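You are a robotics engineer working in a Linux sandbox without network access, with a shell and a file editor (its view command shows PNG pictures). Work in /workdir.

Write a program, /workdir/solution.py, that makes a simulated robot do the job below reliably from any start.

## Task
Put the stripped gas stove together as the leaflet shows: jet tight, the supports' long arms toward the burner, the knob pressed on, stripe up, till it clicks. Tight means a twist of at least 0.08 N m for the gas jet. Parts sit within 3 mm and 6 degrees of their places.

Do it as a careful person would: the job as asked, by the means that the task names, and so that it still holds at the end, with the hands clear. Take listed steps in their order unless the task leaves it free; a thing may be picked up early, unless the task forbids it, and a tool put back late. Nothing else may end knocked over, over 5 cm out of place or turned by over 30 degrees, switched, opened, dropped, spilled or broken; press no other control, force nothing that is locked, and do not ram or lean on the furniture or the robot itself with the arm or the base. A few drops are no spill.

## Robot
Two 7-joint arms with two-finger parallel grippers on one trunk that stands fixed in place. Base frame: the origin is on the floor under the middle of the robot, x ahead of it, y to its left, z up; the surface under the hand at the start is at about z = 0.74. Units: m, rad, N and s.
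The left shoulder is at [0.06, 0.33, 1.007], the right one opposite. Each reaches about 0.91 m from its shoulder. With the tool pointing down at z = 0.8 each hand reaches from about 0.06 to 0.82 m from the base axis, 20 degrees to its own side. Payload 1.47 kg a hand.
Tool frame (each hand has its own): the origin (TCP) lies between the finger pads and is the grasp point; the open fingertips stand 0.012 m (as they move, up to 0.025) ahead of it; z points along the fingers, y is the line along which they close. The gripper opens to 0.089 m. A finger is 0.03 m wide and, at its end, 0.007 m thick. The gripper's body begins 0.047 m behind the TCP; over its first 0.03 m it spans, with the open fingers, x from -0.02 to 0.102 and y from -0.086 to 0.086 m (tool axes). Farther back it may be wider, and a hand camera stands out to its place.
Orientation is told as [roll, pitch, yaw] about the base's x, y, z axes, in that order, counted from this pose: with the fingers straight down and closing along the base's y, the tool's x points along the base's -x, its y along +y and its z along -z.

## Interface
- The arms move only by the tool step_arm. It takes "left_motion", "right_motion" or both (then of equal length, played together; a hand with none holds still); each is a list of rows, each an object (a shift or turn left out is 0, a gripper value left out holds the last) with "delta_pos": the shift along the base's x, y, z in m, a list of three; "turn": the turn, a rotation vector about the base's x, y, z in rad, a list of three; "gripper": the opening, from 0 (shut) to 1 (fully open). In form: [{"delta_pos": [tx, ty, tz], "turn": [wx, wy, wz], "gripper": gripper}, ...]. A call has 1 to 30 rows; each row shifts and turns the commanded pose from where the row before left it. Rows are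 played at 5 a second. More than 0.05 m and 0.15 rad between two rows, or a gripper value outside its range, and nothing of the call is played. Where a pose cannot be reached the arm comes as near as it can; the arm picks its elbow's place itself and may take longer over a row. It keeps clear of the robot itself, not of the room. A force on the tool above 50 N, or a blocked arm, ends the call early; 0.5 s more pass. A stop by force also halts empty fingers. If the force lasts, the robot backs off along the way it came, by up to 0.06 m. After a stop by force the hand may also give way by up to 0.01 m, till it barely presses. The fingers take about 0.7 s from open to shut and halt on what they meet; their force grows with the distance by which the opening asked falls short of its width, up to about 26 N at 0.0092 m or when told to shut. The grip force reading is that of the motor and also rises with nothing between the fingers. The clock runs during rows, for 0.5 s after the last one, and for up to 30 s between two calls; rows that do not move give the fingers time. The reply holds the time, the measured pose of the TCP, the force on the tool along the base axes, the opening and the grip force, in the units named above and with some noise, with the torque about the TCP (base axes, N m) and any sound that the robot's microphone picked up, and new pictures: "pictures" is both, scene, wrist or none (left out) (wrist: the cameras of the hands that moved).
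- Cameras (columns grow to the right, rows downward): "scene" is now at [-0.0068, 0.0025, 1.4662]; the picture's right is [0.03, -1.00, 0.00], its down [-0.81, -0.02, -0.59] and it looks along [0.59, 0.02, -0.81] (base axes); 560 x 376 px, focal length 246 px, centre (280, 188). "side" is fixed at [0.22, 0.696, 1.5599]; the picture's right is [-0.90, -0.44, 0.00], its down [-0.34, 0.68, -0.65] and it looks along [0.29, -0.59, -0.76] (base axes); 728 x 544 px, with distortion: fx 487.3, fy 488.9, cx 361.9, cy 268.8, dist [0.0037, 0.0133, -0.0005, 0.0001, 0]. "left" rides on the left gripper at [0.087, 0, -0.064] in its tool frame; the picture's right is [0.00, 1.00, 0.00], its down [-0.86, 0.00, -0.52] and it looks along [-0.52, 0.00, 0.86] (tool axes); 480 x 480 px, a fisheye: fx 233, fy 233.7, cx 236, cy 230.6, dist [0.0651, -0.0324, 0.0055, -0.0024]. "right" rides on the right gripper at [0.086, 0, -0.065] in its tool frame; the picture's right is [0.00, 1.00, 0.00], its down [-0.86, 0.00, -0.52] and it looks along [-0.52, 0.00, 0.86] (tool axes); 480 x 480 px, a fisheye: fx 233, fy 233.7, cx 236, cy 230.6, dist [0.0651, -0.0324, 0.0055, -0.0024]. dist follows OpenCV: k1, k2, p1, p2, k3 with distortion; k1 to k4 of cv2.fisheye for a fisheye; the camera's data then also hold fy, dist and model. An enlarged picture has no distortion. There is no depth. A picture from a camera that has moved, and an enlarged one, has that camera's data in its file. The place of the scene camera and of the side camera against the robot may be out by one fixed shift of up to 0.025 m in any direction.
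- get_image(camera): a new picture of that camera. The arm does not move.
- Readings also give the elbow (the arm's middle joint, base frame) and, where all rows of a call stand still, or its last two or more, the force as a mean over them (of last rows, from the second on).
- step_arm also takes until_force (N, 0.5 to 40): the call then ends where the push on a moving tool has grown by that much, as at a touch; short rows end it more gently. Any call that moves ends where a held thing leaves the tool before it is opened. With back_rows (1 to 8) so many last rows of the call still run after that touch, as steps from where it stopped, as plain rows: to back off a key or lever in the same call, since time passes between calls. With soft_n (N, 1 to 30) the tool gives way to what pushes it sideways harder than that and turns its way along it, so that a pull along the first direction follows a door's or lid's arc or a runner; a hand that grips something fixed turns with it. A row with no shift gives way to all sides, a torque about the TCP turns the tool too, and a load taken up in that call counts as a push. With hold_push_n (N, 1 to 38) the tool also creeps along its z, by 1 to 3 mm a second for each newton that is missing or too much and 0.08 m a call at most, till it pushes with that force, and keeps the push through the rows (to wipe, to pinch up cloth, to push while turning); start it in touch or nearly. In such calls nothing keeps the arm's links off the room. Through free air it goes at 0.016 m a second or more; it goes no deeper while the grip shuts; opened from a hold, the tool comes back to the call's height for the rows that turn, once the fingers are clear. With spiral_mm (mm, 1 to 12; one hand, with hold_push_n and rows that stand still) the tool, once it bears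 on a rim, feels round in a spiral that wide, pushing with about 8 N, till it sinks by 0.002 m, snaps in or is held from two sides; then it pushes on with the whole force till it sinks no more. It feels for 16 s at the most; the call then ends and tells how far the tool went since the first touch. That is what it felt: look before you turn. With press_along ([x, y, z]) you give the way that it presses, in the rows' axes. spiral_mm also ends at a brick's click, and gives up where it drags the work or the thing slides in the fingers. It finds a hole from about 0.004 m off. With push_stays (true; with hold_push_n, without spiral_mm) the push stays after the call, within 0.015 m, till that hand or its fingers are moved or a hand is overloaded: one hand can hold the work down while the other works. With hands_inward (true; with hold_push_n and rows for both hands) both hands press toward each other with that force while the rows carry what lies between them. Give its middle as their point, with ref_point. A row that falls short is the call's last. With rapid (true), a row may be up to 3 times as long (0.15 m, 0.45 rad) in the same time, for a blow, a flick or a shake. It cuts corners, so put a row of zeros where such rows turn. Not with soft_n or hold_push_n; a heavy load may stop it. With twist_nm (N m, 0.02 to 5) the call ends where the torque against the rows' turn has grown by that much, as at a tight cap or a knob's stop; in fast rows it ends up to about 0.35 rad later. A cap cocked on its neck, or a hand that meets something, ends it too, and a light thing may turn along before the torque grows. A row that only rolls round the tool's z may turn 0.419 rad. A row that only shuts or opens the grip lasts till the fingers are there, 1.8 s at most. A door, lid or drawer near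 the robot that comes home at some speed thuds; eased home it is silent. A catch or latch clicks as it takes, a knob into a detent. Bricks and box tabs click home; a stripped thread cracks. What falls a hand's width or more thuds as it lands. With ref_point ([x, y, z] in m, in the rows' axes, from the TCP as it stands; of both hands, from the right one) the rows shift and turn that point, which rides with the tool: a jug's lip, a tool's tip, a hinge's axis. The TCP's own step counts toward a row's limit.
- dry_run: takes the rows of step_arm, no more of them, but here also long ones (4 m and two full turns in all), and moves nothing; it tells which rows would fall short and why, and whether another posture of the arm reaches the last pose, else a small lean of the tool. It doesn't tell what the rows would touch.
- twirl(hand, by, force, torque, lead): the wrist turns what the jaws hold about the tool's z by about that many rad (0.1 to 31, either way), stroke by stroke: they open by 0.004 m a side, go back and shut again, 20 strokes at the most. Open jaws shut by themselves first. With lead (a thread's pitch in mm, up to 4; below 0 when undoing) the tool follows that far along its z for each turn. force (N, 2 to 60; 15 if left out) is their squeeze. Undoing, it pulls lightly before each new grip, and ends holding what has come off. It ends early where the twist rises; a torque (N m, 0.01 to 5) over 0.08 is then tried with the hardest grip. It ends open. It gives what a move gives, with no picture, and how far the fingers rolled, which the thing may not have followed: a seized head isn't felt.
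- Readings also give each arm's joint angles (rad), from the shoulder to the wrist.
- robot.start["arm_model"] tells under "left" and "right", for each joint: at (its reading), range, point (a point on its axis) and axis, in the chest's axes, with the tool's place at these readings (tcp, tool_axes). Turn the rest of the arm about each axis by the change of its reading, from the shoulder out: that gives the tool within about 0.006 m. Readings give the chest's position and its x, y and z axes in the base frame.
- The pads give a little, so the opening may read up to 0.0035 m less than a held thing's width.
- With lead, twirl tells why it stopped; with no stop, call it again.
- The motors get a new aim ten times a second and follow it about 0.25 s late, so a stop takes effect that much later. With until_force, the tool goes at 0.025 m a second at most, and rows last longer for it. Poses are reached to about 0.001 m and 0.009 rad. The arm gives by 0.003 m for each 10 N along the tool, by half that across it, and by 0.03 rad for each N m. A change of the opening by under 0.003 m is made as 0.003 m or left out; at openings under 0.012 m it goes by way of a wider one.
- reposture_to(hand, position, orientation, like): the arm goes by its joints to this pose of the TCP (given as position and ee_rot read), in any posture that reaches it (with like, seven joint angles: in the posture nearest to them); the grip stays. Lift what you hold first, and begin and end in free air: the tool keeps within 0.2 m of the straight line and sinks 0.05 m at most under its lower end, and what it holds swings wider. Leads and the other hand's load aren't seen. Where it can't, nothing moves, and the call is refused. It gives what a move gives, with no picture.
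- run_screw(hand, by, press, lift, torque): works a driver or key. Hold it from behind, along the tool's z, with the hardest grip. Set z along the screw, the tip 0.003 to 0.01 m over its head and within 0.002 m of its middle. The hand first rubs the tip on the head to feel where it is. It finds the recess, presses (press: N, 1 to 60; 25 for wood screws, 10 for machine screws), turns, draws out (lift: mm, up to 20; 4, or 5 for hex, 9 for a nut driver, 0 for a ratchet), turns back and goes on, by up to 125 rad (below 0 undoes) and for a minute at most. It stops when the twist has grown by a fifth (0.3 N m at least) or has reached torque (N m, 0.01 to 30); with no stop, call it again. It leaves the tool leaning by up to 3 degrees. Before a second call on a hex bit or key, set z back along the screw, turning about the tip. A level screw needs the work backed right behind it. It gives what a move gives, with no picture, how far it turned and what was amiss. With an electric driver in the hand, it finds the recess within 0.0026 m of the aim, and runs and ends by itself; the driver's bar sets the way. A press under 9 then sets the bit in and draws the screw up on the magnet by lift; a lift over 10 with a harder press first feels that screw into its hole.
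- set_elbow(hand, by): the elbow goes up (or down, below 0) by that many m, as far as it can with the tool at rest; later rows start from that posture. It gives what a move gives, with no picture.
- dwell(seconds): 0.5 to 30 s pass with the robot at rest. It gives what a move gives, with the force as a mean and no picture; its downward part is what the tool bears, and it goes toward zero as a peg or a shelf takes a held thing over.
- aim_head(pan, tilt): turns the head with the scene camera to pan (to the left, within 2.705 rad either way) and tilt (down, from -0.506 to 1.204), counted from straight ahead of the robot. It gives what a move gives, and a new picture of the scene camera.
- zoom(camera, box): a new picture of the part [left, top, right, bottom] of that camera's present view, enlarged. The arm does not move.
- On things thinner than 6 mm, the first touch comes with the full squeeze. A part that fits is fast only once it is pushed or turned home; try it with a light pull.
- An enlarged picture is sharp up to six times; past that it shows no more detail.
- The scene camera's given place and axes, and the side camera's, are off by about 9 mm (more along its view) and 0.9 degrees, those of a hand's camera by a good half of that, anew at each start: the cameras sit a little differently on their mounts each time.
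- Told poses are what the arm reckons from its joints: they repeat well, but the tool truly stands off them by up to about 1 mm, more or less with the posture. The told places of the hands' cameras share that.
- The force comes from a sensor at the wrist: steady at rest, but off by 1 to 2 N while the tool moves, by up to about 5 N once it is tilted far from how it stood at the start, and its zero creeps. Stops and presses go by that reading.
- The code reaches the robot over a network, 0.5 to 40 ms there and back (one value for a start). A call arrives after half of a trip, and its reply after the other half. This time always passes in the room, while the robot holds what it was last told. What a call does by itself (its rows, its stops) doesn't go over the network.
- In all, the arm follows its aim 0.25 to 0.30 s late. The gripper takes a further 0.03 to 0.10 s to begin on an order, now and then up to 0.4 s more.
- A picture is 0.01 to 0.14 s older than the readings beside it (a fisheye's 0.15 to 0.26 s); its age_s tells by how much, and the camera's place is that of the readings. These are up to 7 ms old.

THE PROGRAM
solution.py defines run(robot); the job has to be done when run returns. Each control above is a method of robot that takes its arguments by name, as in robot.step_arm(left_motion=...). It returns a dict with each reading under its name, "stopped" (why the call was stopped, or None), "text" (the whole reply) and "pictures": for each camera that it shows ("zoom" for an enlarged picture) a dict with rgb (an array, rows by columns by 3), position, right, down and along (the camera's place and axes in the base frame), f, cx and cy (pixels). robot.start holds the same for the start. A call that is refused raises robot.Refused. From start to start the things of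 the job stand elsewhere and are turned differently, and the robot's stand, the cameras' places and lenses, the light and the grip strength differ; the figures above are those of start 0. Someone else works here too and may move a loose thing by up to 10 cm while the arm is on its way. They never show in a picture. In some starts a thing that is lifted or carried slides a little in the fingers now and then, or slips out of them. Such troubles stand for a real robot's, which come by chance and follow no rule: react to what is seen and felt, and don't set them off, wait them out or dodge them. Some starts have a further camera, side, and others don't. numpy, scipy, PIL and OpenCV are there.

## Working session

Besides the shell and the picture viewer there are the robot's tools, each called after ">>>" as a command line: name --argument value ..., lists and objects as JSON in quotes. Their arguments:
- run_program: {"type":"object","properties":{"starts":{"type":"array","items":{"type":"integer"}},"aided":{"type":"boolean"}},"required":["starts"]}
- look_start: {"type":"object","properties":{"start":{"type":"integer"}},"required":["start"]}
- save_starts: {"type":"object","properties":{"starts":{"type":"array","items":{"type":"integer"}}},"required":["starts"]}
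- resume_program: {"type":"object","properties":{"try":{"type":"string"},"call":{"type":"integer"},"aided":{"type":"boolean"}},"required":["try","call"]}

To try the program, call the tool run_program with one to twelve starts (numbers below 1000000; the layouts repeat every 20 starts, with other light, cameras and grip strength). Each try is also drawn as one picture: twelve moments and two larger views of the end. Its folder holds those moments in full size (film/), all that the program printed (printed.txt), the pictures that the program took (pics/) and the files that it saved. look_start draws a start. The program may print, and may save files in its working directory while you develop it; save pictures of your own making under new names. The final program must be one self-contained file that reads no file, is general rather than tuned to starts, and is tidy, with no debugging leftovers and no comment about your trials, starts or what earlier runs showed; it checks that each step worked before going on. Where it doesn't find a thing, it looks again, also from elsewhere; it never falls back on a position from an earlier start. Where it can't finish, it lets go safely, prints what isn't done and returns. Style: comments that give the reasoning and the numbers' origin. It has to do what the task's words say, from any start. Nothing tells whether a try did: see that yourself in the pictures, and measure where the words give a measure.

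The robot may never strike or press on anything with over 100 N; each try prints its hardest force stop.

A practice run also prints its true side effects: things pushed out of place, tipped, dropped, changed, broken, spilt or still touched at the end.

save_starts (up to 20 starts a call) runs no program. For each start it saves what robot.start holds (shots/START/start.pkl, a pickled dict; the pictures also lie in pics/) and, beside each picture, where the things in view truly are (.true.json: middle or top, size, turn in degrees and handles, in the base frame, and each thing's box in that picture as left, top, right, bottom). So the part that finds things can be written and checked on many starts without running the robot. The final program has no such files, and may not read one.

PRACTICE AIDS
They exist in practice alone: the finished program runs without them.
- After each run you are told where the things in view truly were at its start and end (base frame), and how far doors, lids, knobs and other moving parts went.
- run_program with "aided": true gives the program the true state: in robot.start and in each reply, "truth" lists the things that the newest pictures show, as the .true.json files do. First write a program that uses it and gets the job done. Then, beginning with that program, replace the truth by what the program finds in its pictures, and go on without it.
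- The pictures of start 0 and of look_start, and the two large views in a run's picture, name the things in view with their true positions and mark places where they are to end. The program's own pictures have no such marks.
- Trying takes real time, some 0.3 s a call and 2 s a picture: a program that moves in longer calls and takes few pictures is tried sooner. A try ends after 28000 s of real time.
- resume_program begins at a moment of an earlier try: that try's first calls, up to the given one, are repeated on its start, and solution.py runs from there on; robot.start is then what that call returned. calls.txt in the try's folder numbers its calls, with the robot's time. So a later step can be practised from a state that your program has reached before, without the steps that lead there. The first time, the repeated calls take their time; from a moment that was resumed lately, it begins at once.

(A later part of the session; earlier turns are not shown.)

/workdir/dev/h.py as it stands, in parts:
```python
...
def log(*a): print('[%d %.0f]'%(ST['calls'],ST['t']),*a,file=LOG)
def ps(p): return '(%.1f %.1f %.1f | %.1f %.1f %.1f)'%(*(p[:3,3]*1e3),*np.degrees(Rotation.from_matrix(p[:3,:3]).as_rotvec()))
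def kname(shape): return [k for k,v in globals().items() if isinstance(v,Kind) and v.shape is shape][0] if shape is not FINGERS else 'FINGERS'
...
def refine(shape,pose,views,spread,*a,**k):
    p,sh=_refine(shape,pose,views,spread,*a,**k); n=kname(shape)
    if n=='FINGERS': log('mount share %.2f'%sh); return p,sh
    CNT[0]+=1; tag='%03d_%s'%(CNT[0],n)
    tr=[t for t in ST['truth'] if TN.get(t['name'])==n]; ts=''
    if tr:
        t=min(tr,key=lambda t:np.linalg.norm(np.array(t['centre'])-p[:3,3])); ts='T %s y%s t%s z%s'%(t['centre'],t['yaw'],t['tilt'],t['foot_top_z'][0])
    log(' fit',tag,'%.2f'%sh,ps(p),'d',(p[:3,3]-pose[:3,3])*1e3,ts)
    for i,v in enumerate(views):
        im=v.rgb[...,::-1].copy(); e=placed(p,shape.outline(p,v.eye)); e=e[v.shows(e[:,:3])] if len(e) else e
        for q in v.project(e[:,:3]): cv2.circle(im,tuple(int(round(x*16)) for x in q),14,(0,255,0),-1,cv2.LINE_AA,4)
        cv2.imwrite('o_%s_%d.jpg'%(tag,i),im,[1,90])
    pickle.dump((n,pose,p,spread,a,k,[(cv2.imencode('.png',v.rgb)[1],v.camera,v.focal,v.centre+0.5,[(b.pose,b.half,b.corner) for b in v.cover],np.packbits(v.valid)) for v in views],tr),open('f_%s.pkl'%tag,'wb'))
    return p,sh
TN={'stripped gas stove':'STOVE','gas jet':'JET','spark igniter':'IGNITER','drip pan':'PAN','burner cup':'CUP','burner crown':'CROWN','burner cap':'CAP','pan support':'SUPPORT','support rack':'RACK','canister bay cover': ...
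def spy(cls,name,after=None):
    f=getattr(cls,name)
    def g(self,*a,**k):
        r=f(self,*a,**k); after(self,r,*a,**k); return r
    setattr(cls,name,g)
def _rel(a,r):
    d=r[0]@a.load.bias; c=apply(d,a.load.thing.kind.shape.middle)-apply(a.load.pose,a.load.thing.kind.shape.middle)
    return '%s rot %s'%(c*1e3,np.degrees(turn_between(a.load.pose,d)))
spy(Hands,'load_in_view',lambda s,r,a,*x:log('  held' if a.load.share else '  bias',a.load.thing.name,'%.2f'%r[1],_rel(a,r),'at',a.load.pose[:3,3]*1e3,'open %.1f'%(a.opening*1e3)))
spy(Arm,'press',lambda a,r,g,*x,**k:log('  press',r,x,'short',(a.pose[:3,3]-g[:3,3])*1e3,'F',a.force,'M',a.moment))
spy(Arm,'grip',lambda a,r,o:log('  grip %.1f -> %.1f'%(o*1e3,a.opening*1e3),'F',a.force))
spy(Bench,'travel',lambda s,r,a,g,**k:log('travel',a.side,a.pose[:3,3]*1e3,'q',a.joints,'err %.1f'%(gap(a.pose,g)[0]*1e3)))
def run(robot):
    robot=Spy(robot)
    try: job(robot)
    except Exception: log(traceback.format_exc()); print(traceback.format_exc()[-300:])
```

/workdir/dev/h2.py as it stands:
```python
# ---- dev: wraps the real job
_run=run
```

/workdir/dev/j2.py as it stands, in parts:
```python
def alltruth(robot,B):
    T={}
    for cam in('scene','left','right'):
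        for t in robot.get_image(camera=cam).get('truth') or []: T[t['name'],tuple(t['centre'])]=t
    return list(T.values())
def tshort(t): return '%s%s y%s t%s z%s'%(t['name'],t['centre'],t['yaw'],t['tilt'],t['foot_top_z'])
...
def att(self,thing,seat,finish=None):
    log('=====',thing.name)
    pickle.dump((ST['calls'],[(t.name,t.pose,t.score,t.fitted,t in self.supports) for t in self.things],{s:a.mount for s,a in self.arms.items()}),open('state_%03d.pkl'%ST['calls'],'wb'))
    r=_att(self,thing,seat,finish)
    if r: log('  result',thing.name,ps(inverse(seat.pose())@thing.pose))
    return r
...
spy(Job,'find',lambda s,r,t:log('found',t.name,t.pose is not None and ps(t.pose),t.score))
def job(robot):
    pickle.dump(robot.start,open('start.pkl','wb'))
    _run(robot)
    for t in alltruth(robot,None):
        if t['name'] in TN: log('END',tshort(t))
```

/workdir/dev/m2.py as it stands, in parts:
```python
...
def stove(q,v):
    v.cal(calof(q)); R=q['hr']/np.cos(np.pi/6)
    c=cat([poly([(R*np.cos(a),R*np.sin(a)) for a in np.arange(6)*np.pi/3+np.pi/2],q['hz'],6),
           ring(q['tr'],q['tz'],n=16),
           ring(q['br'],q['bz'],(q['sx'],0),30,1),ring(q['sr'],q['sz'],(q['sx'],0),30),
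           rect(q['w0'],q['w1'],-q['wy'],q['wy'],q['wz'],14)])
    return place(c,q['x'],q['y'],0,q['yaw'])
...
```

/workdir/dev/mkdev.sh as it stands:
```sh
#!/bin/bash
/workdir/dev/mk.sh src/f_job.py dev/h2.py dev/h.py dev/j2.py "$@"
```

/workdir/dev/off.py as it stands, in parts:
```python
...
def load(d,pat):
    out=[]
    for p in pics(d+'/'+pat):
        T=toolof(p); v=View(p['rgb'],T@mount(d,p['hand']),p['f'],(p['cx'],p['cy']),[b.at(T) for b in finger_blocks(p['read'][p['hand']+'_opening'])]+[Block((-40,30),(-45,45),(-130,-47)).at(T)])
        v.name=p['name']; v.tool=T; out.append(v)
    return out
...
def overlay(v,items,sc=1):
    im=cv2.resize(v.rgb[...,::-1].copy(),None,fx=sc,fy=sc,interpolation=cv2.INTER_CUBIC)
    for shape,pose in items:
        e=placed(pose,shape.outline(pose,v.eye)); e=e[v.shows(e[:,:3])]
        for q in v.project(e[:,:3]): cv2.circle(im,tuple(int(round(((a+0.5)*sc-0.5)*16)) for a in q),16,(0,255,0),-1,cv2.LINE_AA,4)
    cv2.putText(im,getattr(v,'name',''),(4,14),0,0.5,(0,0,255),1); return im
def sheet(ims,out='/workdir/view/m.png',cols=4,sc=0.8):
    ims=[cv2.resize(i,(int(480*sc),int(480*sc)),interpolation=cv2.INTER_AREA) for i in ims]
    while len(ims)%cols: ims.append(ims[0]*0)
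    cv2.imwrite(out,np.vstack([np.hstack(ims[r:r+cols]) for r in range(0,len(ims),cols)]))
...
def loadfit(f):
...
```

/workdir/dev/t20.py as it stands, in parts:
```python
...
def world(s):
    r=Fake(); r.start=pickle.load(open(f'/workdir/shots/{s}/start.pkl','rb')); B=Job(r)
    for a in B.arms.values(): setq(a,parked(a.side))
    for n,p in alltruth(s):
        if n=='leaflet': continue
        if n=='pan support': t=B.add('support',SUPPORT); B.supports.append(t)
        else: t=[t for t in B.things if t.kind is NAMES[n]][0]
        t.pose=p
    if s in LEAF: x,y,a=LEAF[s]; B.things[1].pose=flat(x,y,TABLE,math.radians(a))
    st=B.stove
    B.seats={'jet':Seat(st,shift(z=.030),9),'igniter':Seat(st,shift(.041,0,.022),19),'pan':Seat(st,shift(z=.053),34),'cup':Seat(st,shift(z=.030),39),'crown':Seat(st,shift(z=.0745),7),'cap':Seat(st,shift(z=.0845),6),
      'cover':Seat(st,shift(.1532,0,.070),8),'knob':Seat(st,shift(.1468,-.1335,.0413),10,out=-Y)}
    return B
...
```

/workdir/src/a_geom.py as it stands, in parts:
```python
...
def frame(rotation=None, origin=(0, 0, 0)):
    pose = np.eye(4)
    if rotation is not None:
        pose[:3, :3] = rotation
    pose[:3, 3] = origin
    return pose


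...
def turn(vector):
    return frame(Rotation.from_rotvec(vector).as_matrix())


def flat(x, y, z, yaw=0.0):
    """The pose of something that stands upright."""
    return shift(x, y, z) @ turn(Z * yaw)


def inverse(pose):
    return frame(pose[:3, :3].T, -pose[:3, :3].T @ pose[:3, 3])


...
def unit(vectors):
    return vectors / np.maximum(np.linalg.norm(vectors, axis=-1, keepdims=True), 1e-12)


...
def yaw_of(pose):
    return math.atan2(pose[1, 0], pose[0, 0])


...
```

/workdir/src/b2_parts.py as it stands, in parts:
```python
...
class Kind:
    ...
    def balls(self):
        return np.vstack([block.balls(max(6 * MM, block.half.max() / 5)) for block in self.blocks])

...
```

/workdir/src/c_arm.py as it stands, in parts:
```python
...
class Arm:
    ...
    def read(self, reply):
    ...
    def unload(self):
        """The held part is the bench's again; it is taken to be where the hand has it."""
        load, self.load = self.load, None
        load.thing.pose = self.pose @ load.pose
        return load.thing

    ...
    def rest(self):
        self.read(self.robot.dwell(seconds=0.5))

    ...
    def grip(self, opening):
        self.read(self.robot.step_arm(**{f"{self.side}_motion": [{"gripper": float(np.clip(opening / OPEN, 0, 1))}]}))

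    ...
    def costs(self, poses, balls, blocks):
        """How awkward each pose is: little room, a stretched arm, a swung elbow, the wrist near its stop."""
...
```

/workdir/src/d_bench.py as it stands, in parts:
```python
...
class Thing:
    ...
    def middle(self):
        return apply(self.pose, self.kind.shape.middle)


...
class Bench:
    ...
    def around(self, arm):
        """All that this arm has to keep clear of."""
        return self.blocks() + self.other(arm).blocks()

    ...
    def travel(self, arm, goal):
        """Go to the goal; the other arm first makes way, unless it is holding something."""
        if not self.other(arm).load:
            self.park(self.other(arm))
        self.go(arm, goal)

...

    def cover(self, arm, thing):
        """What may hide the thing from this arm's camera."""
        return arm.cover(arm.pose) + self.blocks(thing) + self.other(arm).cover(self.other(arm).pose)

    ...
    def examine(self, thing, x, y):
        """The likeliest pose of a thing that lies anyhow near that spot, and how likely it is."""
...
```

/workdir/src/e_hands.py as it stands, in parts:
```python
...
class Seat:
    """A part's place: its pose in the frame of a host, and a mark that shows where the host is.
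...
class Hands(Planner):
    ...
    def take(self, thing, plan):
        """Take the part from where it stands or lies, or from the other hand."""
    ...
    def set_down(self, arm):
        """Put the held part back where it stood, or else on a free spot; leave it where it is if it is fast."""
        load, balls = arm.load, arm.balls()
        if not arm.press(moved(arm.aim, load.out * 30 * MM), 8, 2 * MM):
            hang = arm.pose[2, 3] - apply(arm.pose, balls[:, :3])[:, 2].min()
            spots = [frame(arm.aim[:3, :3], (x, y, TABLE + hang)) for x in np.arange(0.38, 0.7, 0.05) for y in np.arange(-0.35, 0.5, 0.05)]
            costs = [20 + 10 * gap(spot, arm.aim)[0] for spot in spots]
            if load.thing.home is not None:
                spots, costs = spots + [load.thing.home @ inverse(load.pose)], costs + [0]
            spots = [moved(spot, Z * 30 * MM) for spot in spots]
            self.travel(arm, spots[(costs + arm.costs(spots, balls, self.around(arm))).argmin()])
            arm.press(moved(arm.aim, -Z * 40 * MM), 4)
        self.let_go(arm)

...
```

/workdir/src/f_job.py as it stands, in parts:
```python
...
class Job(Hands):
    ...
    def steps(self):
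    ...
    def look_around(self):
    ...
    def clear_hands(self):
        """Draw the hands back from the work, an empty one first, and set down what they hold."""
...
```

```bash
cd /workdir; python3 - <<'E'
f='/workdir/dev/t20.py'
s=open(f).read()
s=s.replace("    st=B.stove\n","    st=B.stove\n    if B.rack.pose is None: B.rack.pose=flat(*np.mean([t.pose[:2,3] for t in B.supports],0),TABLE,yaw_of(B.supports[0].pose))\n")
open(f,'w').write(s)
# harness update
f='/workdir/dev/h.py'
s=open(f).read()
a=s.index("def _rel("); b=s.index("spy(Arm,'press'")
s=s[:a]+"spy(Hands,'see_load',lambda s,r,a:log('  load',ps(a.load.pose)))\n"+s[b:]
s=s.replace("spy(Bench,'travel',lambda s,r,a,g,**k:log('travel'","spy(Bench,'go',lambda s,r,a,g,**k:log('travel'")
s=s.replace("def run(robot):","""def packviews(views): return [(cv2.imencode('.png',v.rgb)[1],v.camera,v.focal,v.centre+0.5,[(b.pose,b.half,b.corner) for b in v.cover],np.packbits(v.valid)) for v in views]
_recognise=globals().get('recognise')
QUIET=[False]
def recognise(thing,views,blocks,*a):
    n=kname(thing.kind.shape); CNT[0]+=1; tag='%03d_%s'%(CNT[0],n); t0=time.time()
    tr=[t for t in ST['truth'] if TN.get(t['name'])==n]
    pickle.dump((n,thing.pose,thing.pose,[(b.pose,b.half,b.corner) for b in blocks],a,{},packviews(views),tr),open('x_%s.pkl'%tag,'wb'))
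    if _recognise is None: return 0,None
    QUIET[0]=True; sc,p=_recognise(thing,views,blocks,*a); QUIET[0]=False
    log(' examine',tag,'%.2f'%sc,p is not None and ps(p),'%.0fs'%(time.time()-t0),[(t['centre'],t['tilt']) for t in tr])
    return sc,p
def run(robot):""")
s=s.replace("    if n=='FINGERS'","    if QUIET[0]: return p,sh\n    if n=='FINGERS'")
open(f,'w').write(s)
f='/workdir/dev/j2.py'
s=open(f).read()
s=s.replace("t in self.supports) for","t in self.supports,t.standing) for")
s=s.replace("if r: log('  result',thing.name,ps(inverse(seat.pose())@thing.pose))","if r: log('  result',thing.name,ps(inverse(seat.pose())@thing.pose))")
s=s.replace("def job(robot):","""spy(Planner,'relay',lambda s,r,t,z:log('  relay',None if r is None else (r[0].arm.side,r[0].hold.width*1e3,round(r[0].cost,1),ps(r[0].grasp),'meet',ps(r[1]),r[2].hold.width*1e3,round(r[2].cost,1))))
def job(robot):""")
open(f,'w').write(s)
E
cat > dev/k5.py <<'E'
# ---- dev: drop parts about, and keep the examining views
def _run(robot):
    rng=np.random.default_rng(int(abs(robot.start['left_position'][0])*1e5)+SEED)
    J=Job(robot); J.look_around()
    if STAGE:
        for name,step in J.steps()[1:1+STAGE]: step()
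    names=ORDER
    sup=list(J.supports)
    for n in names:
        t=sup.pop(rng.integers(len(sup))) if n=='support' else getattr(J,n)
        try:
            c=J.stove.pose[:3,3]; s=rng.choice([0,0.15,0.3,0.5,0.7,0.9]) if n in('support','cap','crown') else rng.uniform(0,0.5)
            to=t.pose[:3,3]*(1-s)+c*s+rng.normal(0,0.02,3)*(s>0); to[0]=max(to[0],0.42)
            seat=Seat(J.stove,inverse(J.stove.pose)@frame(t.pose[:3,:3],(to[0],to[1],0.87)),0)
            plan=J.plan(t,t.pose,seat); arm=plan.arm
            log('=====',n,s); J.take(t,plan)
            goal=seat.pose()@plan.way@plan.grasp
            tilt=rng.uniform(0,MAXTILT.get(n,1.1)); 
            for k in range(40):
                ax=unit(np.r_[rng.normal(size=2),0]); g=frame((turn(ax*tilt)@goal)[:3,:3],goal[:3,3]+Z*(-0.05+0.003*k))
                if arm.costs([g],arm.balls(),J.around(arm))[0]<3: goal=g; break
            J.travel(arm,goal); arm.unload(); arm.grip(OPEN); arm.rest()
            x,y=t.middle()[:2]
            T=[u for u in alltruth(robot,J) if TN.get(u['name'])==kname(t.kind.shape)]
            if T:
                u=min(T,key=lambda u:np.hypot(u['centre'][0]-x,u['centre'][1]-y)+(n=='support')*(u['tilt']<3)); log('dropped',n,'at',x,y,'tilt %.0f'%math.degrees(tilt),tshort(u))
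                if np.hypot(u['centre'][0]-x,u['centre'][1]-y)>0.08: x,y=np.array(u['centre'][:2])+rng.uniform(-0.05,0.05,2)
            score,pose=J.examine(t,x,y)
            t.pose,t.standing=pose,False
            if pose is None and T: t.pose=flat(*u['centre'][:2],u['foot_top_z'][0],math.radians(u['yaw']))
        except Stuck as e:
            log('!!!',e); J.clear_hands()
E
cat > /tmp/cfg.py <<'E'
SEED=0; STAGE=0
ORDER=['knob','support','support','cap','cup','crown','igniter','jet','support','support','cover','pan']
MAXTILT={'pan':0.1,'cover':0.2,'cap':1.4,'crown':1.4,'knob':0.8}
E
dev/mkdev.sh /tmp/cfg.py dev/k5.py; export OMP_NUM_THREADS=1; (python3 dev/t20.py 1 2 3 4 5 6 > /tmp/a.txt 2>&1 &  python3 dev/t20.py 7 8 9 17 18 19 > /tmp/b.txt 2>&1; wait); cat /tmp/a.txt /tmp/b.txt | sed 's/  */ /g'
```

```text
1 l0/0 l0/0 l0/0 r10/1 l0/0 l0/0 | l0/0 r0/0 >l0/0 r0/0 r0/1 | r0/0 r0/0 steady [153. 100. 108.] 0 14s
2 l0/0 l0/0 l0/0 r10/1 l0/0 l0/0 | l0/0 l10/1 l0/0 l0/0 | r0/0 r0/0 steady [153. 100. 108.] 0 11s
3 l0/0 l0/0 l0/0 r10/1 l0/0 l10/2 | r10/2 r20/4 r0/0 r10/2 | r0/0 r0/0 steady [153. 100. 108.] 0 11s
4 l0/0 l0/0 l0/0 r10/1 l0/0 r10/2 | r0/0 >l0/0 r10/2 >l0/0 r30/12 r*30/18 | r0/0 l0/0 steady [153. 70. 108.] 0 20s
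5 l0/0 l0/0 l0/0 l0/0 l0/0 l0/0 | l10/1 r20/5 r0/0 r0/1 | r0/0 r0/0 steady [153. 100. 108.] 0 11s
6 l0/0 l0/0 l0/0 r20/3 l0/0 l10/2 | l20/4 l20/7 r0/0 r*20/13 | r0/0 r0/0 steady [148. 103. 111.] 11 9s
7 l0/0 l0/0 l0/0 l0/0 l0/0 l0/0 | l10/2 l10/3 r0/0 r0/1 | r10/1 r0/0 steady [153. 100. 108.] 0 10s
8 l0/0 l0/0 l0/0 r0/0 l0/0 r0/0 | r0/0 r10/3 r0/0 r0/0 | r0/0 l0/0 steady [153. 100. 108.] 0 10s
9 l0/0 l0/0 l0/0 l10/1 l0/0 l0/0 | r0/0 >l0/0 r0/0 >l0/0 r0/0 r*20/13 | r0/2 r0/0 steady [148. 101. 111.] 11 19s
17 l0/0 l0/0 l0/0 r10/1 l0/0 r10/2 | r10/2 r20/4 r0/0 r*10/10 | r0/0 r0/0 steady [153. 100. 108.] 0 10s
18 l0/0 l0/0 l0/0 r10/1 l0/0 r0/0 | r0/0 l10/1 r0/0 r0/0 | l0/0 r0/0 steady [153. 70. 108.] 0 10s
19 l0/0 l0/0 l0/0 r0/0 l0/0 l0/0 | r0/0 r10/2 r0/0 r0/0 | l*0/3 r0/0 steady [153. 70. 108.] 0 11s
```

>>> run_program --starts '[200,203,211]' --aided true

```text
start 200: the program ran to its end; ended at 38 s after 33 calls; force stops 0; side effects: none; picture: runs/024_start200/film.png
truly, at the start (base frame, m): stripped gas stove middle [0.498, 0.086, 0.779], turned -174.0 degrees; spark igniter middle [0.364, 0.331, 0.78], turned -95.0 degrees; drip pan middle [0.605, 0.433, 0.754], turned -88.0 degrees; burner cup middle [0.735, -0.249, 0.766], turned 24.0 degrees; burner crown middle [0.375, 0.466, 0.756], turned -95.0 degrees; burner cap middle [0.566, -0.394, 0.748], turned -78.0 degrees; canister bay cover middle [0.543, -0.129, 0.753], turned -90.0 degrees; pan support middle [0.463, -0.253, 0.775], turned -82.0 degrees; pan support middle [0.503, -0.248, 0.775], turned -82.0 degrees; pan support middle [0.542, -0.242, 0.775], turned -82.0 degrees; pan support middle [0.582, -0.237, 0.775], turned -82.0 degrees; gas jet middle [0.368, 0.381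, 0.757], turned -95.0 degrees; gas knob middle [0.387, -0.246, 0.768], turned -70.0 degrees; knob rest middle [0.393, -0.244, 0.746], turned -70.0 degrees; support rack middle [0.523, -0.252, 0.751], turned -82.0 degrees; leaflet middle [0.849, 0.122, 0.873], turned -94.0 degrees
truly, at the end (base frame, m): stripped gas stove middle [0.498, 0.086, 0.779], turned -174.0 degrees; spark igniter middle [0.364, 0.331, 0.78], turned -95.0 degrees; drip pan middle [0.605, 0.433, 0.754], turned -88.0 degrees; burner cup middle [0.735, -0.249, 0.766], turned 24.0 degrees; burner crown middle [0.375, 0.466, 0.756], turned -95.0 degrees; burner cap middle [0.566, -0.394, 0.748], turned -78.0 degrees; canister bay cover middle [0.543, -0.129, 0.753], turned -90.0 degrees; pan support middle [0.463, -0.253, 0.775], turned -82.0 degrees; pan support middle [0.503, -0.248, 0.775], turned -82.0 degrees; pan support middle [0.542, -0.242, 0.775], turned -82.0 degrees; pan support middle [0.582, -0.237, 0.775], turned -82.0 degrees; gas jet middle [0.368, 0.381, 0.757], turned -95.0 degrees; gas knob middle [0.387, -0.246, 0.768], turned -70.0 degrees; upper baking plate middle [0.42, -0.707, 0.766], turned -90.0 degrees; knob rest middle [0.393, -0.244, 0.746], turned -70.0 degrees; leaflet middle [0.849, 0.122, 0.873], turned -94.0 degrees

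  File "solution.py", line 1110, in scan
    views = self.pictures(arm, thing, pose, 0.024)
  File "solution.py", line 1085, in pictures
    shape, cover = thing.kind.shape, self.cover(arm, thing)
                                     ~~~~~~~~~~^^^^^^^^^^^^
TypeError: 'Thing' object is not callable

start 203: the program ran to its end; ended at 40 s after 33 calls; force stops 0; side effects: none; picture: runs/024_start203/film.png
truly, at the start (base frame, m): stripped gas stove middle [0.531, 0.14, 0.779], turned -90.0 degrees; spark igniter middle [0.388, 0.384, 0.78], turned -84.0 degrees; drip pan middle [0.59, 0.46, 0.754], turned -95.0 degrees; burner cup middle [0.699, -0.354, 0.766], turned -131.0 degrees; burner crown middle [0.373, 0.518, 0.756], turned -84.0 degrees; burner cap middle [0.436, -0.274, 0.748], turned 153.0 degrees; canister bay cover middle [0.586, -0.101, 0.753], turned 94.0 degrees; pan support middle [0.542, -0.223, 0.775], turned -90.0 degrees; pan support middle [0.582, -0.223, 0.775], turned -90.0 degrees; pan support middle [0.622, -0.223, 0.775], turned -90.0 degrees; pan support middle [0.662, -0.223, 0.775], turned -90.0 degrees; gas jet middle [0.382, 0.434, 0.757], turned -84.0 degrees; gas knob middle [0.387, -0.103, 0.768], turned -72.0 degrees; knob rest middle [0.392, -0.102, 0.746], turned -72.0 degrees; support rack middle [0.602, -0.23, 0.751], turned -90.0 degrees; burner parts board middle [0.379, 0.458, 0.753], turned -84.0 degrees
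truly, at the end (base frame, m): stripped gas stove middle [0.531, 0.14, 0.779], turned -90.0 degrees; spark igniter middle [0.388, 0.384, 0.78], turned -84.0 degrees; drip pan middle [0.59, 0.46, 0.754], turned -95.0 degrees; burner cup middle [0.699, -0.354, 0.766], turned -131.0 degrees; burner crown middle [0.373, 0.518, 0.756], turned -84.0 degrees; burner cap middle [0.436, -0.274, 0.748], turned 153.0 degrees; canister bay cover middle [0.586, -0.101, 0.753], turned 94.0 degrees; pan support middle [0.542, -0.223, 0.775], turned -90.0 degrees; pan support middle [0.582, -0.223, 0.775], turned -90.0 degrees; pan support middle [0.622, -0.223, 0.775], turned -90.0 degrees; pan support middle [0.662, -0.223, 0.775], turned -90.0 degrees; gas jet middle [0.382, 0.434, 0.757], turned -84.0 degrees; gas knob middle [0.387, -0.103, 0.768], turned -72.0 degrees; upper baking plate middle [0.42, -0.657, 0.766], turned -90.0 degrees; leaflet middle [0.834, 0.242, 0.873], turned -92.0 degrees; knob rest middle [0.392, -0.102, 0.746], turned -72.0 degrees

  File "solution.py", line 1110, in scan
    views = self.pictures(arm, thing, pose, 0.024)
  File "solution.py", line 1085, in pictures
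    shape, cover = thing.kind.shape, self.cover(arm, thing)
                                     ~~~~~~~~~~^^^^^^^^^^^^
TypeError: 'Thing' object is not callable

start 211: the program ran to its end; ended at 39 s after 33 calls; force stops 0; side effects: none; picture: runs/024_start211/film.png
truly, at the start (base frame, m): stripped gas stove middle [0.431, 0.24, 0.779], turned -90.0 degrees; spark igniter middle [0.269, 0.495, 0.78], turned -88.0 degrees; drip pan middle [0.512, 0.561, 0.754], turned 4.0 degrees; burner cup middle [0.548, -0.24, 0.766], turned -116.0 degrees; burner crown middle [0.264, 0.63, 0.756], turned -88.0 degrees; burner cap middle [0.31, -0.212, 0.748], turned -110.0 degrees; canister bay cover middle [0.48, -0.004, 0.753], turned -95.0 degrees; pan support middle [0.455, -0.138, 0.775], turned -83.0 degrees; pan support middle [0.495, -0.133, 0.775], turned -83.0 degrees; pan support middle [0.535, -0.128, 0.775], turned -83.0 degrees; pan support middle [0.574, -0.123, 0.775], turned -83.0 degrees; gas jet middle [0.267, 0.545, 0.757], turned -88.0 degrees; gas knob middle [0.288, -0.076, 0.768], turned -112.0 degrees; support rack middle [0.516, -0.138, 0.751], turned -83.0 degrees; knob rest middle [0.293, -0.078, 0.746], turned -112.0 degrees; heat cover middle [0.492, -0.4, 0.751], turned -90.0 degrees
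truly, at the end (base frame, m): stripped gas stove middle [0.431, 0.24, 0.779], turned -90.0 degrees; spark igniter middle [0.269, 0.495, 0.78], turned -88.0 degrees; drip pan middle [0.512, 0.561, 0.754], turned 4.0 degrees; burner cup middle [0.548, -0.24, 0.766], turned -116.0 degrees; burner crown middle [0.264, 0.63, 0.756], turned -88.0 degrees; burner cap middle [0.31, -0.212, 0.748], turned -110.0 degrees; canister bay cover middle [0.48, -0.004, 0.753], turned -95.0 degrees; pan support middle [0.455, -0.138, 0.775], turned -83.0 degrees; pan support middle [0.495, -0.133, 0.775], turned -83.0 degrees; pan support middle [0.535, -0.128, 0.775], turned -83.0 degrees; pan support middle [0.574, -0.123, 0.775], turned -83.0 degrees; gas jet middle [0.267, 0.545, 0.757], turned -88.0 degrees; gas knob middle [0.288, -0.076, 0.768], turned -112.0 degrees; upper baking plate middle [0.32, -0.557, 0.766], turned -90.0 degrees; leaflet middle [0.758, 0.231, 0.873], turned -91.0 degrees; heat cover middle [0.492, -0.4, 0.751], turned -90.0 degrees

  File "solution.py", line 1110, in scan
    views = self.pictures(arm, thing, pose, 0.024)
  File "solution.py", line 1085, in pictures
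    shape, cover = thing.kind.shape, self.cover(arm, thing)
                                     ~~~~~~~~~~^^^^^^^^^^^^
TypeError: 'Thing' object is not callable
```

```bash
cd /workdir; sed -i 's/def cover(self, arm, thing)/def in_the_way(self, arm, thing)/; s/self\.cover(arm, thing)/self.in_the_way(arm, thing)/' src/d_bench.py; sed -i 's/np.arange(-0.35, 0.5, 0.05)/np.arange(-0.25, 0.5, 0.05)/' src/e_hands.py; dev/mkdev.sh /tmp/cfg.py dev/k5.py
```

```text
(no output)
```

>>> run_program --starts '[200]' --aided true

```text
start 200: the program ran to its end; ended at 507 s after 456 calls; force stops 0; side effects: none; picture: runs/025_start200/film.png
truly, at the start (base frame, m): stripped gas stove middle [0.498, 0.086, 0.779], turned -174.0 degrees; spark igniter middle [0.364, 0.331, 0.78], turned -95.0 degrees; drip pan middle [0.605, 0.433, 0.754], turned -88.0 degrees; burner cup middle [0.735, -0.249, 0.766], turned 24.0 degrees; burner crown middle [0.375, 0.466, 0.756], turned -95.0 degrees; burner cap middle [0.566, -0.394, 0.748], turned -78.0 degrees; canister bay cover middle [0.543, -0.129, 0.753], turned -90.0 degrees; pan support middle [0.463, -0.253, 0.775], turned -82.0 degrees; pan support middle [0.503, -0.248, 0.775], turned -82.0 degrees; pan support middle [0.542, -0.242, 0.775], turned -82.0 degrees; pan support middle [0.582, -0.237, 0.775], turned -82.0 degrees; gas jet middle [0.368, 0.381, 0.757], turned -95.0 degrees; gas knob middle [0.387, -0.246, 0.768], turned -70.0 degrees; knob rest middle [0.393, -0.244, 0.746], turned -70.0 degrees; support rack middle [0.523, -0.252, 0.751], turned -82.0 degrees; leaflet middle [0.849, 0.122, 0.873], turned -94.0 degrees
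truly, at the end (base frame, m): stripped gas stove middle [0.498, 0.086, 0.779], turned -174.0 degrees; spark igniter middle [0.487, 0.294, 0.746], turned -56.0 degrees; drip pan middle [0.606, 0.433, 0.754], turned -88.0 degrees; burner cup middle [0.649, -0.083, 0.767], turned 161.0 degrees; burner crown middle [0.488, 0.373, 0.768], turned 95.0 degrees; burner cap middle [0.545, -0.074, 0.753], turned 40.0 degrees; canister bay cover middle [0.543, -0.13, 0.753], turned -90.0 degrees; pan support middle [0.545, 0.051, 0.764], turned -160.0 degrees; pan support middle [0.581, -0.125, 0.752], turned 31.0 degrees; pan support middle [0.54, -0.243, 0.776], turned -82.0 degrees; pan support middle [0.556, -0.249, 0.772], turned -82.0 degrees; gas jet middle [0.418, 0.296, 0.749], turned -125.0 degrees; gas knob middle [0.43, -0.214, 0.76], turned -88.0 degrees; burner parts board middle [0.369, 0.406, 0.753], turned -94.0 degrees; support rack middle [0.523, -0.252, 0.751], turned -82.0 degrees; knob rest middle [0.386, -0.248, 0.746], turned -72.0 degrees
r(plan.arm)
                                                               ~~~~~~~~~~^^^^^^^^^^
  File "solution.py", line 995, in other
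    return self.arms["left" if arm.side == "right" else "right"]
                               ^^^^^^^^
AttributeError: 'NoneType' object has no attribute 'side'
```

```bash
cd /workdir; grep "=====\|dropped\|!!!\|Error\|grip 0.0" runs/025_start200/log.txt | cut -c1-200
```

```text
[74 69] ===== knob 0.12156867281818284
[89 85]   grip 0.0 -> 9.6 F [-0.5 -0.2  0.2]
[99 95] dropped knob at 0.4066636509630623 -0.22761231857502284 tilt 40 gas knob[0.43, -0.214, 0.76] y-88.0 t90 z[0.739, 0.781]
[114 113] ===== support 0.0
[128 130]   grip 0.0 -> 4.0 F [-0.5 -0.2  0.1]
[138 139] dropped support at 0.5723664059553386 -0.24183697407205315 tilt 39 pan support[0.556, -0.249, 0.772] y-82.0 t34 z[0.748, 0.796]
[152 156] ===== support 0.3
[163 168] !!! the fingers met something on their way to the support
[163 168] !!! TROUBLE Lost('the fingers met something on their way to the support') [('left', array([ 300. ,  499.7, 1080.2]), 0.0888), ('right', array([ 539.5, -244. ,  808.9]), 0.0848)]
[170 172] ===== cap 0.7
[184 187]   grip 0.0 -> 58.4 F [-1.   0.   2.5]
[194 197] dropped cap at 0.5440805677183211 -0.07089483896407453 tilt 22 burner cap[0.546, -0.077, 0.754] y40.0 t165 z[0.735, 0.773]
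[206 210] ===== cup 0.10633684356463724
[220 227]   grip 0.0 -> 55.2 F [-1.1  0.1  0.2]
[231 239] dropped cup at 0.7191403252595352 -0.1583076905854709 tilt 61 burner cup[0.649, -0.083, 0.767] y161.0 t85 z[0.732, 0.801]
[245 258] ===== crown 0.15
[263 280]   grip 0.0 -> 56.8 F [-0.1 -0.9  0.7]
[273 290] dropped crown at 0.4317478179906867 0.4403073142639647 tilt 53 burner crown[0.488, 0.373, 0.768] y95.0 t90 z[0.73, 0.806]
[287 306] ===== igniter 0.36568209121567186
[301 321]   grip 0.0 -> 11.5 F [-0.1 -0.7  0.9]
[312 332] dropped igniter at 0.42513458610592386 0.23901361228077303 tilt 57 spark igniter[0.487, 0.294, 0.746] y-56.0 t90 z[0.738, 0.754]
[327 352] ===== jet 0.29111616571252363
[341 366]   grip 0.0 -> 16.0 F [-0.1 -0.8  0.7]
[351 375] dropped jet at 0.41698507983884836 0.29110840680818384 tilt 33 gas jet[0.418, 0.296, 0.749] y-125.0 t0 z[0.74, 0.758]
[366 394] ===== support 0.9
[385 418]   grip 0.0 -> 4.0 F [-0.4  0.2  0.2]
[395 428] dropped support at 0.5430158403168278 0.01587598914291872 tilt 36 pan support[0.545, 0.051, 0.764] y-160.0 t90 z[0.762, 0.766]
[413 453] ===== support 0.5
[432 479]   grip 0.0 -> 4.0 F [-0.4  0.1  0.3]
[442 490] dropped support at 0.5473673145810709 -0.08233614727435241 tilt 46 pan support[0.581, -0.125, 0.752] y31.0 t90 z[0.75, 0.754]
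[456 507] ===== cover 0.10490353699557725
    log('=====',n,s); J.take(t,plan)
AttributeError: 'NoneType' object has no attribute 'side'
```

```bash
cd /workdir; cat > dev/t21.py <<'E'
import sys
exec(open('/workdir/dev/off.py').read())
ims=[]
for f in sorted(glob.glob(sys.argv[1]+'/x_*.pkl')):
    d=loadfit(f); ims+=[overlay(v,[]) for v in d['views'][:1]]
sheet(ims,cols=3,sc=0.9)
E
python3 dev/t21.py runs/025_start200; python3 - <<'E'
f='/workdir/dev/k5.py'
s=open(f).read()
s=s.replace("plan=J.plan(t,t.pose,seat); arm=plan.arm\n","plan=J.plan(t,t.pose,seat); arm=plan.arm\n            if arm is None: continue\n")
s=s.replace("    if STAGE:\n","    STAGE,ORDER=CFG[round(robot.start['left_position'][0],3)]\n    if STAGE:\n")
s=s.replace("if n in('support','cap','crown') else","if n in('support','cap','crown') and not STAGE else rng.uniform(0.5,1.1) if n in ('support','cover','pan') else")
s=s.replace("to[0]=max(to[0],0.42)","to[0]=max(to[0],0.42); to[2]=0.87")
open(f,'w').write(s)
E
grep "^==" truth_all.txt | awk '{print $2,$3}' | tr '\n' ' '
```

```text
0 [0.3867, 1 [0.3754, 2 [0.4307, 3 [0.3762, 4 [0.5137, 5 [0.4235, 6 [0.3405, 7 [0.4509, 8 [0.3841, 9 [0.4429, 10 [0.3833, 11 [0.3608, 12 [0.3804, 13 [0.5415, 14 [0.3823, 15 [0.3848, 16 [0.4313, 17 [0.4496, 18 [0.364, 19 [0.3866, 
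```

View /workdir/view/m.png

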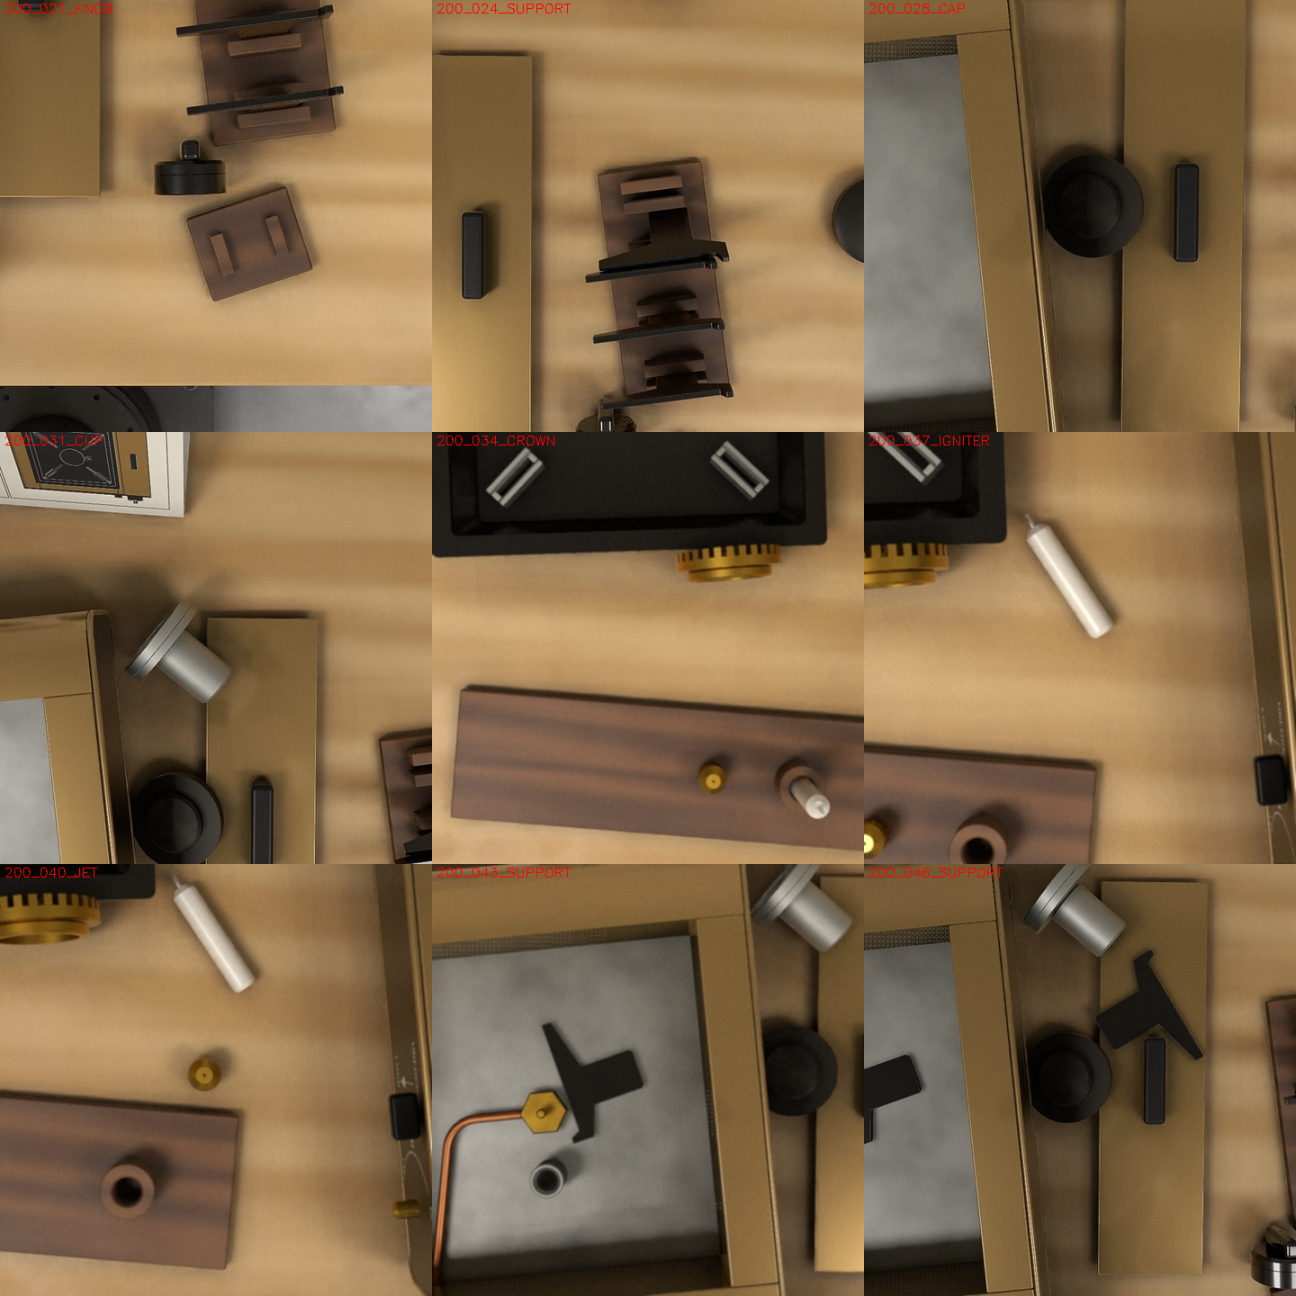

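```bash
cd /workdir; cat > /tmp/cfg.py <<'E'
SEED=1
CFG={0.376:(0,['pan','cover','knob','jet','igniter','support','cap','crown','cup','support','support']),
     0.361:(6,['support','support','support','support','knob','cover'])}
MAXTILT={'pan':0.1,'cover':0.2,'cap':1.4,'crown':1.4,'knob':1.3,'jet':1.5,'support':0.6}
E
dev/mkdev.sh /tmp/cfg.py dev/k5.py
```

```text
(no output)
```

>>> run_program --starts '[203,211]' --aided true

```text
start 203: the program ran to its end; ended at 75 s after 73 calls; force stops 0; side effects: none; picture: runs/026_start203/film.png
truly, at the start (base frame, m): stripped gas stove middle [0.531, 0.14, 0.779], turned -90.0 degrees; spark igniter middle [0.388, 0.384, 0.78], turned -84.0 degrees; drip pan middle [0.59, 0.46, 0.754], turned -95.0 degrees; burner cup middle [0.699, -0.354, 0.766], turned -131.0 degrees; burner crown middle [0.373, 0.518, 0.756], turned -84.0 degrees; burner cap middle [0.436, -0.274, 0.748], turned 153.0 degrees; canister bay cover middle [0.586, -0.101, 0.753], turned 94.0 degrees; pan support middle [0.542, -0.223, 0.775], turned -90.0 degrees; pan support middle [0.582, -0.223, 0.775], turned -90.0 degrees; pan support middle [0.622, -0.223, 0.775], turned -90.0 degrees; pan support middle [0.662, -0.223, 0.775], turned -90.0 degrees; gas jet middle [0.382, 0.434, 0.757], turned -84.0 degrees; gas knob middle [0.387, -0.103, 0.768], turned -72.0 degrees; knob rest middle [0.392, -0.102, 0.746], turned -72.0 degrees; support rack middle [0.602, -0.23, 0.751], turned -90.0 degrees; burner parts board middle [0.379, 0.458, 0.753], turned -84.0 degrees
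truly, at the end (base frame, m): stripped gas stove middle [0.531, 0.14, 0.779], turned -90.0 degrees; spark igniter middle [0.388, 0.384, 0.78], turned -84.0 degrees; drip pan middle [0.59, 0.46, 0.754], turned -95.0 degrees; burner cup middle [0.699, -0.354, 0.766], turned -131.0 degrees; burner crown middle [0.373, 0.518, 0.756], turned -84.0 degrees; burner cap middle [0.436, -0.274, 0.748], turned 153.0 degrees; canister bay cover middle [0.586, -0.101, 0.753], turned 94.0 degrees; pan support middle [0.542, -0.223, 0.775], turned -90.0 degrees; pan support middle [0.582, -0.223, 0.775], turned -90.0 degrees; pan support middle [0.622, -0.223, 0.775], turned -90.0 degrees; pan support middle [0.662, -0.223, 0.775], turned -90.0 degrees; gas jet middle [0.382, 0.434, 0.757], turned -84.0 degrees; gas knob middle [0.387, -0.103, 0.768], turned -72.0 degrees; burner parts board middle [0.379, 0.458, 0.753], turned -84.0 degrees; knob rest middle [0.392, -0.102, 0.746], turned -72.0 degrees; support rack middle [0.602, -0.23, 0.751], turned -90.0 degrees
in run
    try: job(robot)
         ~~~^^^^^^^
  File "solution.py", line 1787, in job
    _run(robot)
    ~~~~^^^^^^^
  File "solution.py", line 1798, in _run
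    STAGE,ORDER=CFG[round(robot.start['left_position'][0],3)]
                ~~~^^^^^^^^^^^^^^^^^^^^^^^^^^^^^^^^^^^^^^^^^^
KeyError: 0.432

start 211: the program ran to its end; ended at 1280 s after 1048 calls; force stops 0; side effects: none; picture: runs/026_start211/film.png
truly, at the start (base frame, m): stripped gas stove middle [0.431, 0.24, 0.779], turned -90.0 degrees; spark igniter middle [0.269, 0.495, 0.78], turned -88.0 degrees; drip pan middle [0.512, 0.561, 0.754], turned 4.0 degrees; burner cup middle [0.548, -0.24, 0.766], turned -116.0 degrees; burner crown middle [0.264, 0.63, 0.756], turned -88.0 degrees; burner cap middle [0.31, -0.212, 0.748], turned -110.0 degrees; canister bay cover middle [0.48, -0.004, 0.753], turned -95.0 degrees; pan support middle [0.455, -0.138, 0.775], turned -83.0 degrees; pan support middle [0.495, -0.133, 0.775], turned -83.0 degrees; pan support middle [0.535, -0.128, 0.775], turned -83.0 degrees; pan support middle [0.574, -0.123, 0.775], turned -83.0 degrees; gas jet middle [0.267, 0.545, 0.757], turned -88.0 degrees; gas knob middle [0.288, -0.076, 0.768], turned -112.0 degrees; support rack middle [0.516, -0.138, 0.751], turned -83.0 degrees; knob rest middle [0.293, -0.078, 0.746], turned -112.0 degrees; heat cover middle [0.492, -0.4, 0.751], turned -90.0 degrees
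truly, at the end (base frame, m): stripped gas stove middle [0.431, 0.24, 0.779], turned -90.0 degrees; spark igniter middle [0.269, 0.495, 0.78], turned -88.0 degrees; drip pan middle [0.512, 0.561, 0.754], turned 4.0 degrees; burner cup middle [0.548, -0.24, 0.766], turned -116.0 degrees; burner crown middle [0.264, 0.63, 0.756], turned -88.0 degrees; burner cap middle [0.31, -0.212, 0.748], turned -110.0 degrees; canister bay cover middle [0.48, -0.004, 0.753], turned -95.0 degrees; pan support middle [0.455, -0.138, 0.775], turned -83.0 degrees; pan support middle [0.495, -0.133, 0.775], turned -83.0 degrees; pan support middle [0.535, -0.128, 0.775], turned -83.0 degrees; pan support middle [0.574, -0.123, 0.775], turned -83.0 degrees; gas jet middle [0.267, 0.545, 0.757], turned -88.0 degrees; gas knob middle [0.288, -0.076, 0.768], turned -112.0 degrees; leaflet middle [0.721, -0.7, 0.873], turned -90.0 degrees; burner parts board middle [0.266, 0.57, 0.753], turned -88.0 degrees; small iron lower half middle [0.492, -0.705, 0.779], turned -90.0 degrees
ine 1549, in look_around
    self.find(thing)
    ~~~~~~~~~^^^^^^^
  File "solution.py", line 1734, in g
    r=f(self,*a,**k); after(self,r,*a,**k); return r
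  File "solution.py", line 1174, in find
    raise Stuck(f"the {thing.name} isn't to be found")
<run_path>.Stuck: the crown isn't to be found
```

```bash
cd /workdir; grep -h "dropped\|!!!\|Error\|result\|seated" runs/026_*/log.txt | sed 's/at 0.*tilt/tilt/' | cut -c1-150
```

```text
KeyError: 0.432
```

```bash
cd /workdir; grep -n "fit \|travel" runs/026_start211/log.txt | head -50 | sed 's/ q \[.*//; s/ d \[.*T / T /' | cut -c1-130 | grep -v "travel.*1080\.\|1079\." ; ls runs/026_start211/pics | head -40 | tr '\n' ' '
```

```text
17:[35 39]  fit 001_STOVE 0.86 (438.0 260.6 739.8 | -0.0 -0.0 -90.0) T [0.431, 0.24, 0.779] y-90.0 t0 z0.74
18:[36 39]  fit 002_LEAFLET 0.64 (642.3 242.1 740.0 | 0.0 -0.0 -94.4) T [0.758, 0.231, 0.873] y-91.0 t0 z0.74
19:[38 39]  fit 003_PAN 0.90 (512.7 560.1 739.7 | -0.1 -0.0 3.6) T [0.512, 0.561, 0.754] y4.0 t0 z0.74
20:[40 39]  fit 004_COVER 0.97 (480.8 -4.4 740.0 | -0.0 -0.0 84.8) T [0.48, -0.004, 0.753] y-95.0 t0 z0.74
21:[41 39]  fit 005_RACK 0.90 (516.3 -138.5 740.0 | 0.0 0.0 97.4) d [ 0.   -0.08  0.05] 
24:[47 52]  fit 006_IGNITER 0.76 (269.9 495.5 748.0 | 0.0 -0.0 0.0) T [0.269, 0.495, 0.78] y-88.0 t0 z0.748
25:[48 52]  fit 007_JET 0.97 (267.8 545.5 748.0 | -0.0 0.0 -0.0) T [0.267, 0.545, 0.757] y-88.0 t0 z0.748
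29:[57 63]  fit 008_KNOB 0.64 (302.6 -82.0 768.0 | -0.0 0.0 -112.0) T [0.288, -0.076, 0.768] y-112.0 t90 z0.749
30:[58 63]  fit 009_CUP 0.88 (548.9 -240.7 740.1 | -0.0 -0.0 0.0) T [0.548, -0.24, 0.766] y-116.0 t0 z0.74
31:[59 63]  fit 010_CAP 0.87 (311.2 -212.4 740.0 | -0.0 -0.0 2.7) T [0.31, -0.212, 0.748] y-110.0 t0 z0.74
57:[122 157]  fit 011_SUPPORT 0.88 (575.7 -130.1 748.0 | -0.0 0.0 -82.7) T [0.574, -0.123, 0.775] y-83.0 t0 z0.748
58:[123 157]  fit 012_SUPPORT 0.87 (536.0 -135.3 748.0 | -0.0 0.0 -82.6) T [0.535, -0.128, 0.775] y-83.0 t0 z0.748
59:[124 157]  fit 013_SUPPORT 0.68 (496.2 -140.3 748.0 | -0.0 0.0 -82.7) T [0.495, -0.133, 0.775] y-83.0 t0 z0.748
60:[125 157]  fit 014_SUPPORT 0.83 (456.8 -145.4 748.0 | -0.0 0.0 -82.8) T [0.455, -0.138, 0.775] y-83.0 t0 z0.748
000_left.json 000_left.png 000_right.json 000_right.png 000_scene.json 000_scene.png 000_side.json 000_side.png 005_zoom.json 005_zoom.png 006_zoom.json 006_zoom.png 012_zoom.json 012_zoom.png 013_zoom.json 013_zoom.png 015_zoom.json 015_zoom.png 016_zoom.json 016_zoom.png 027_zoom.json 027_zoom.png 028_zoom.json 028_zoom.png 039_left.json 039_left.png 040_left.json 040_left.png 041_zoom.json 041_zoom.png 042_left.json 042_left.png 044_zoom.json 044_zoom.png 045_zoom.json 045_zoom.png 046_zoom.json 046_zoom.png 047_zoom.json 047_zoom.png 
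```

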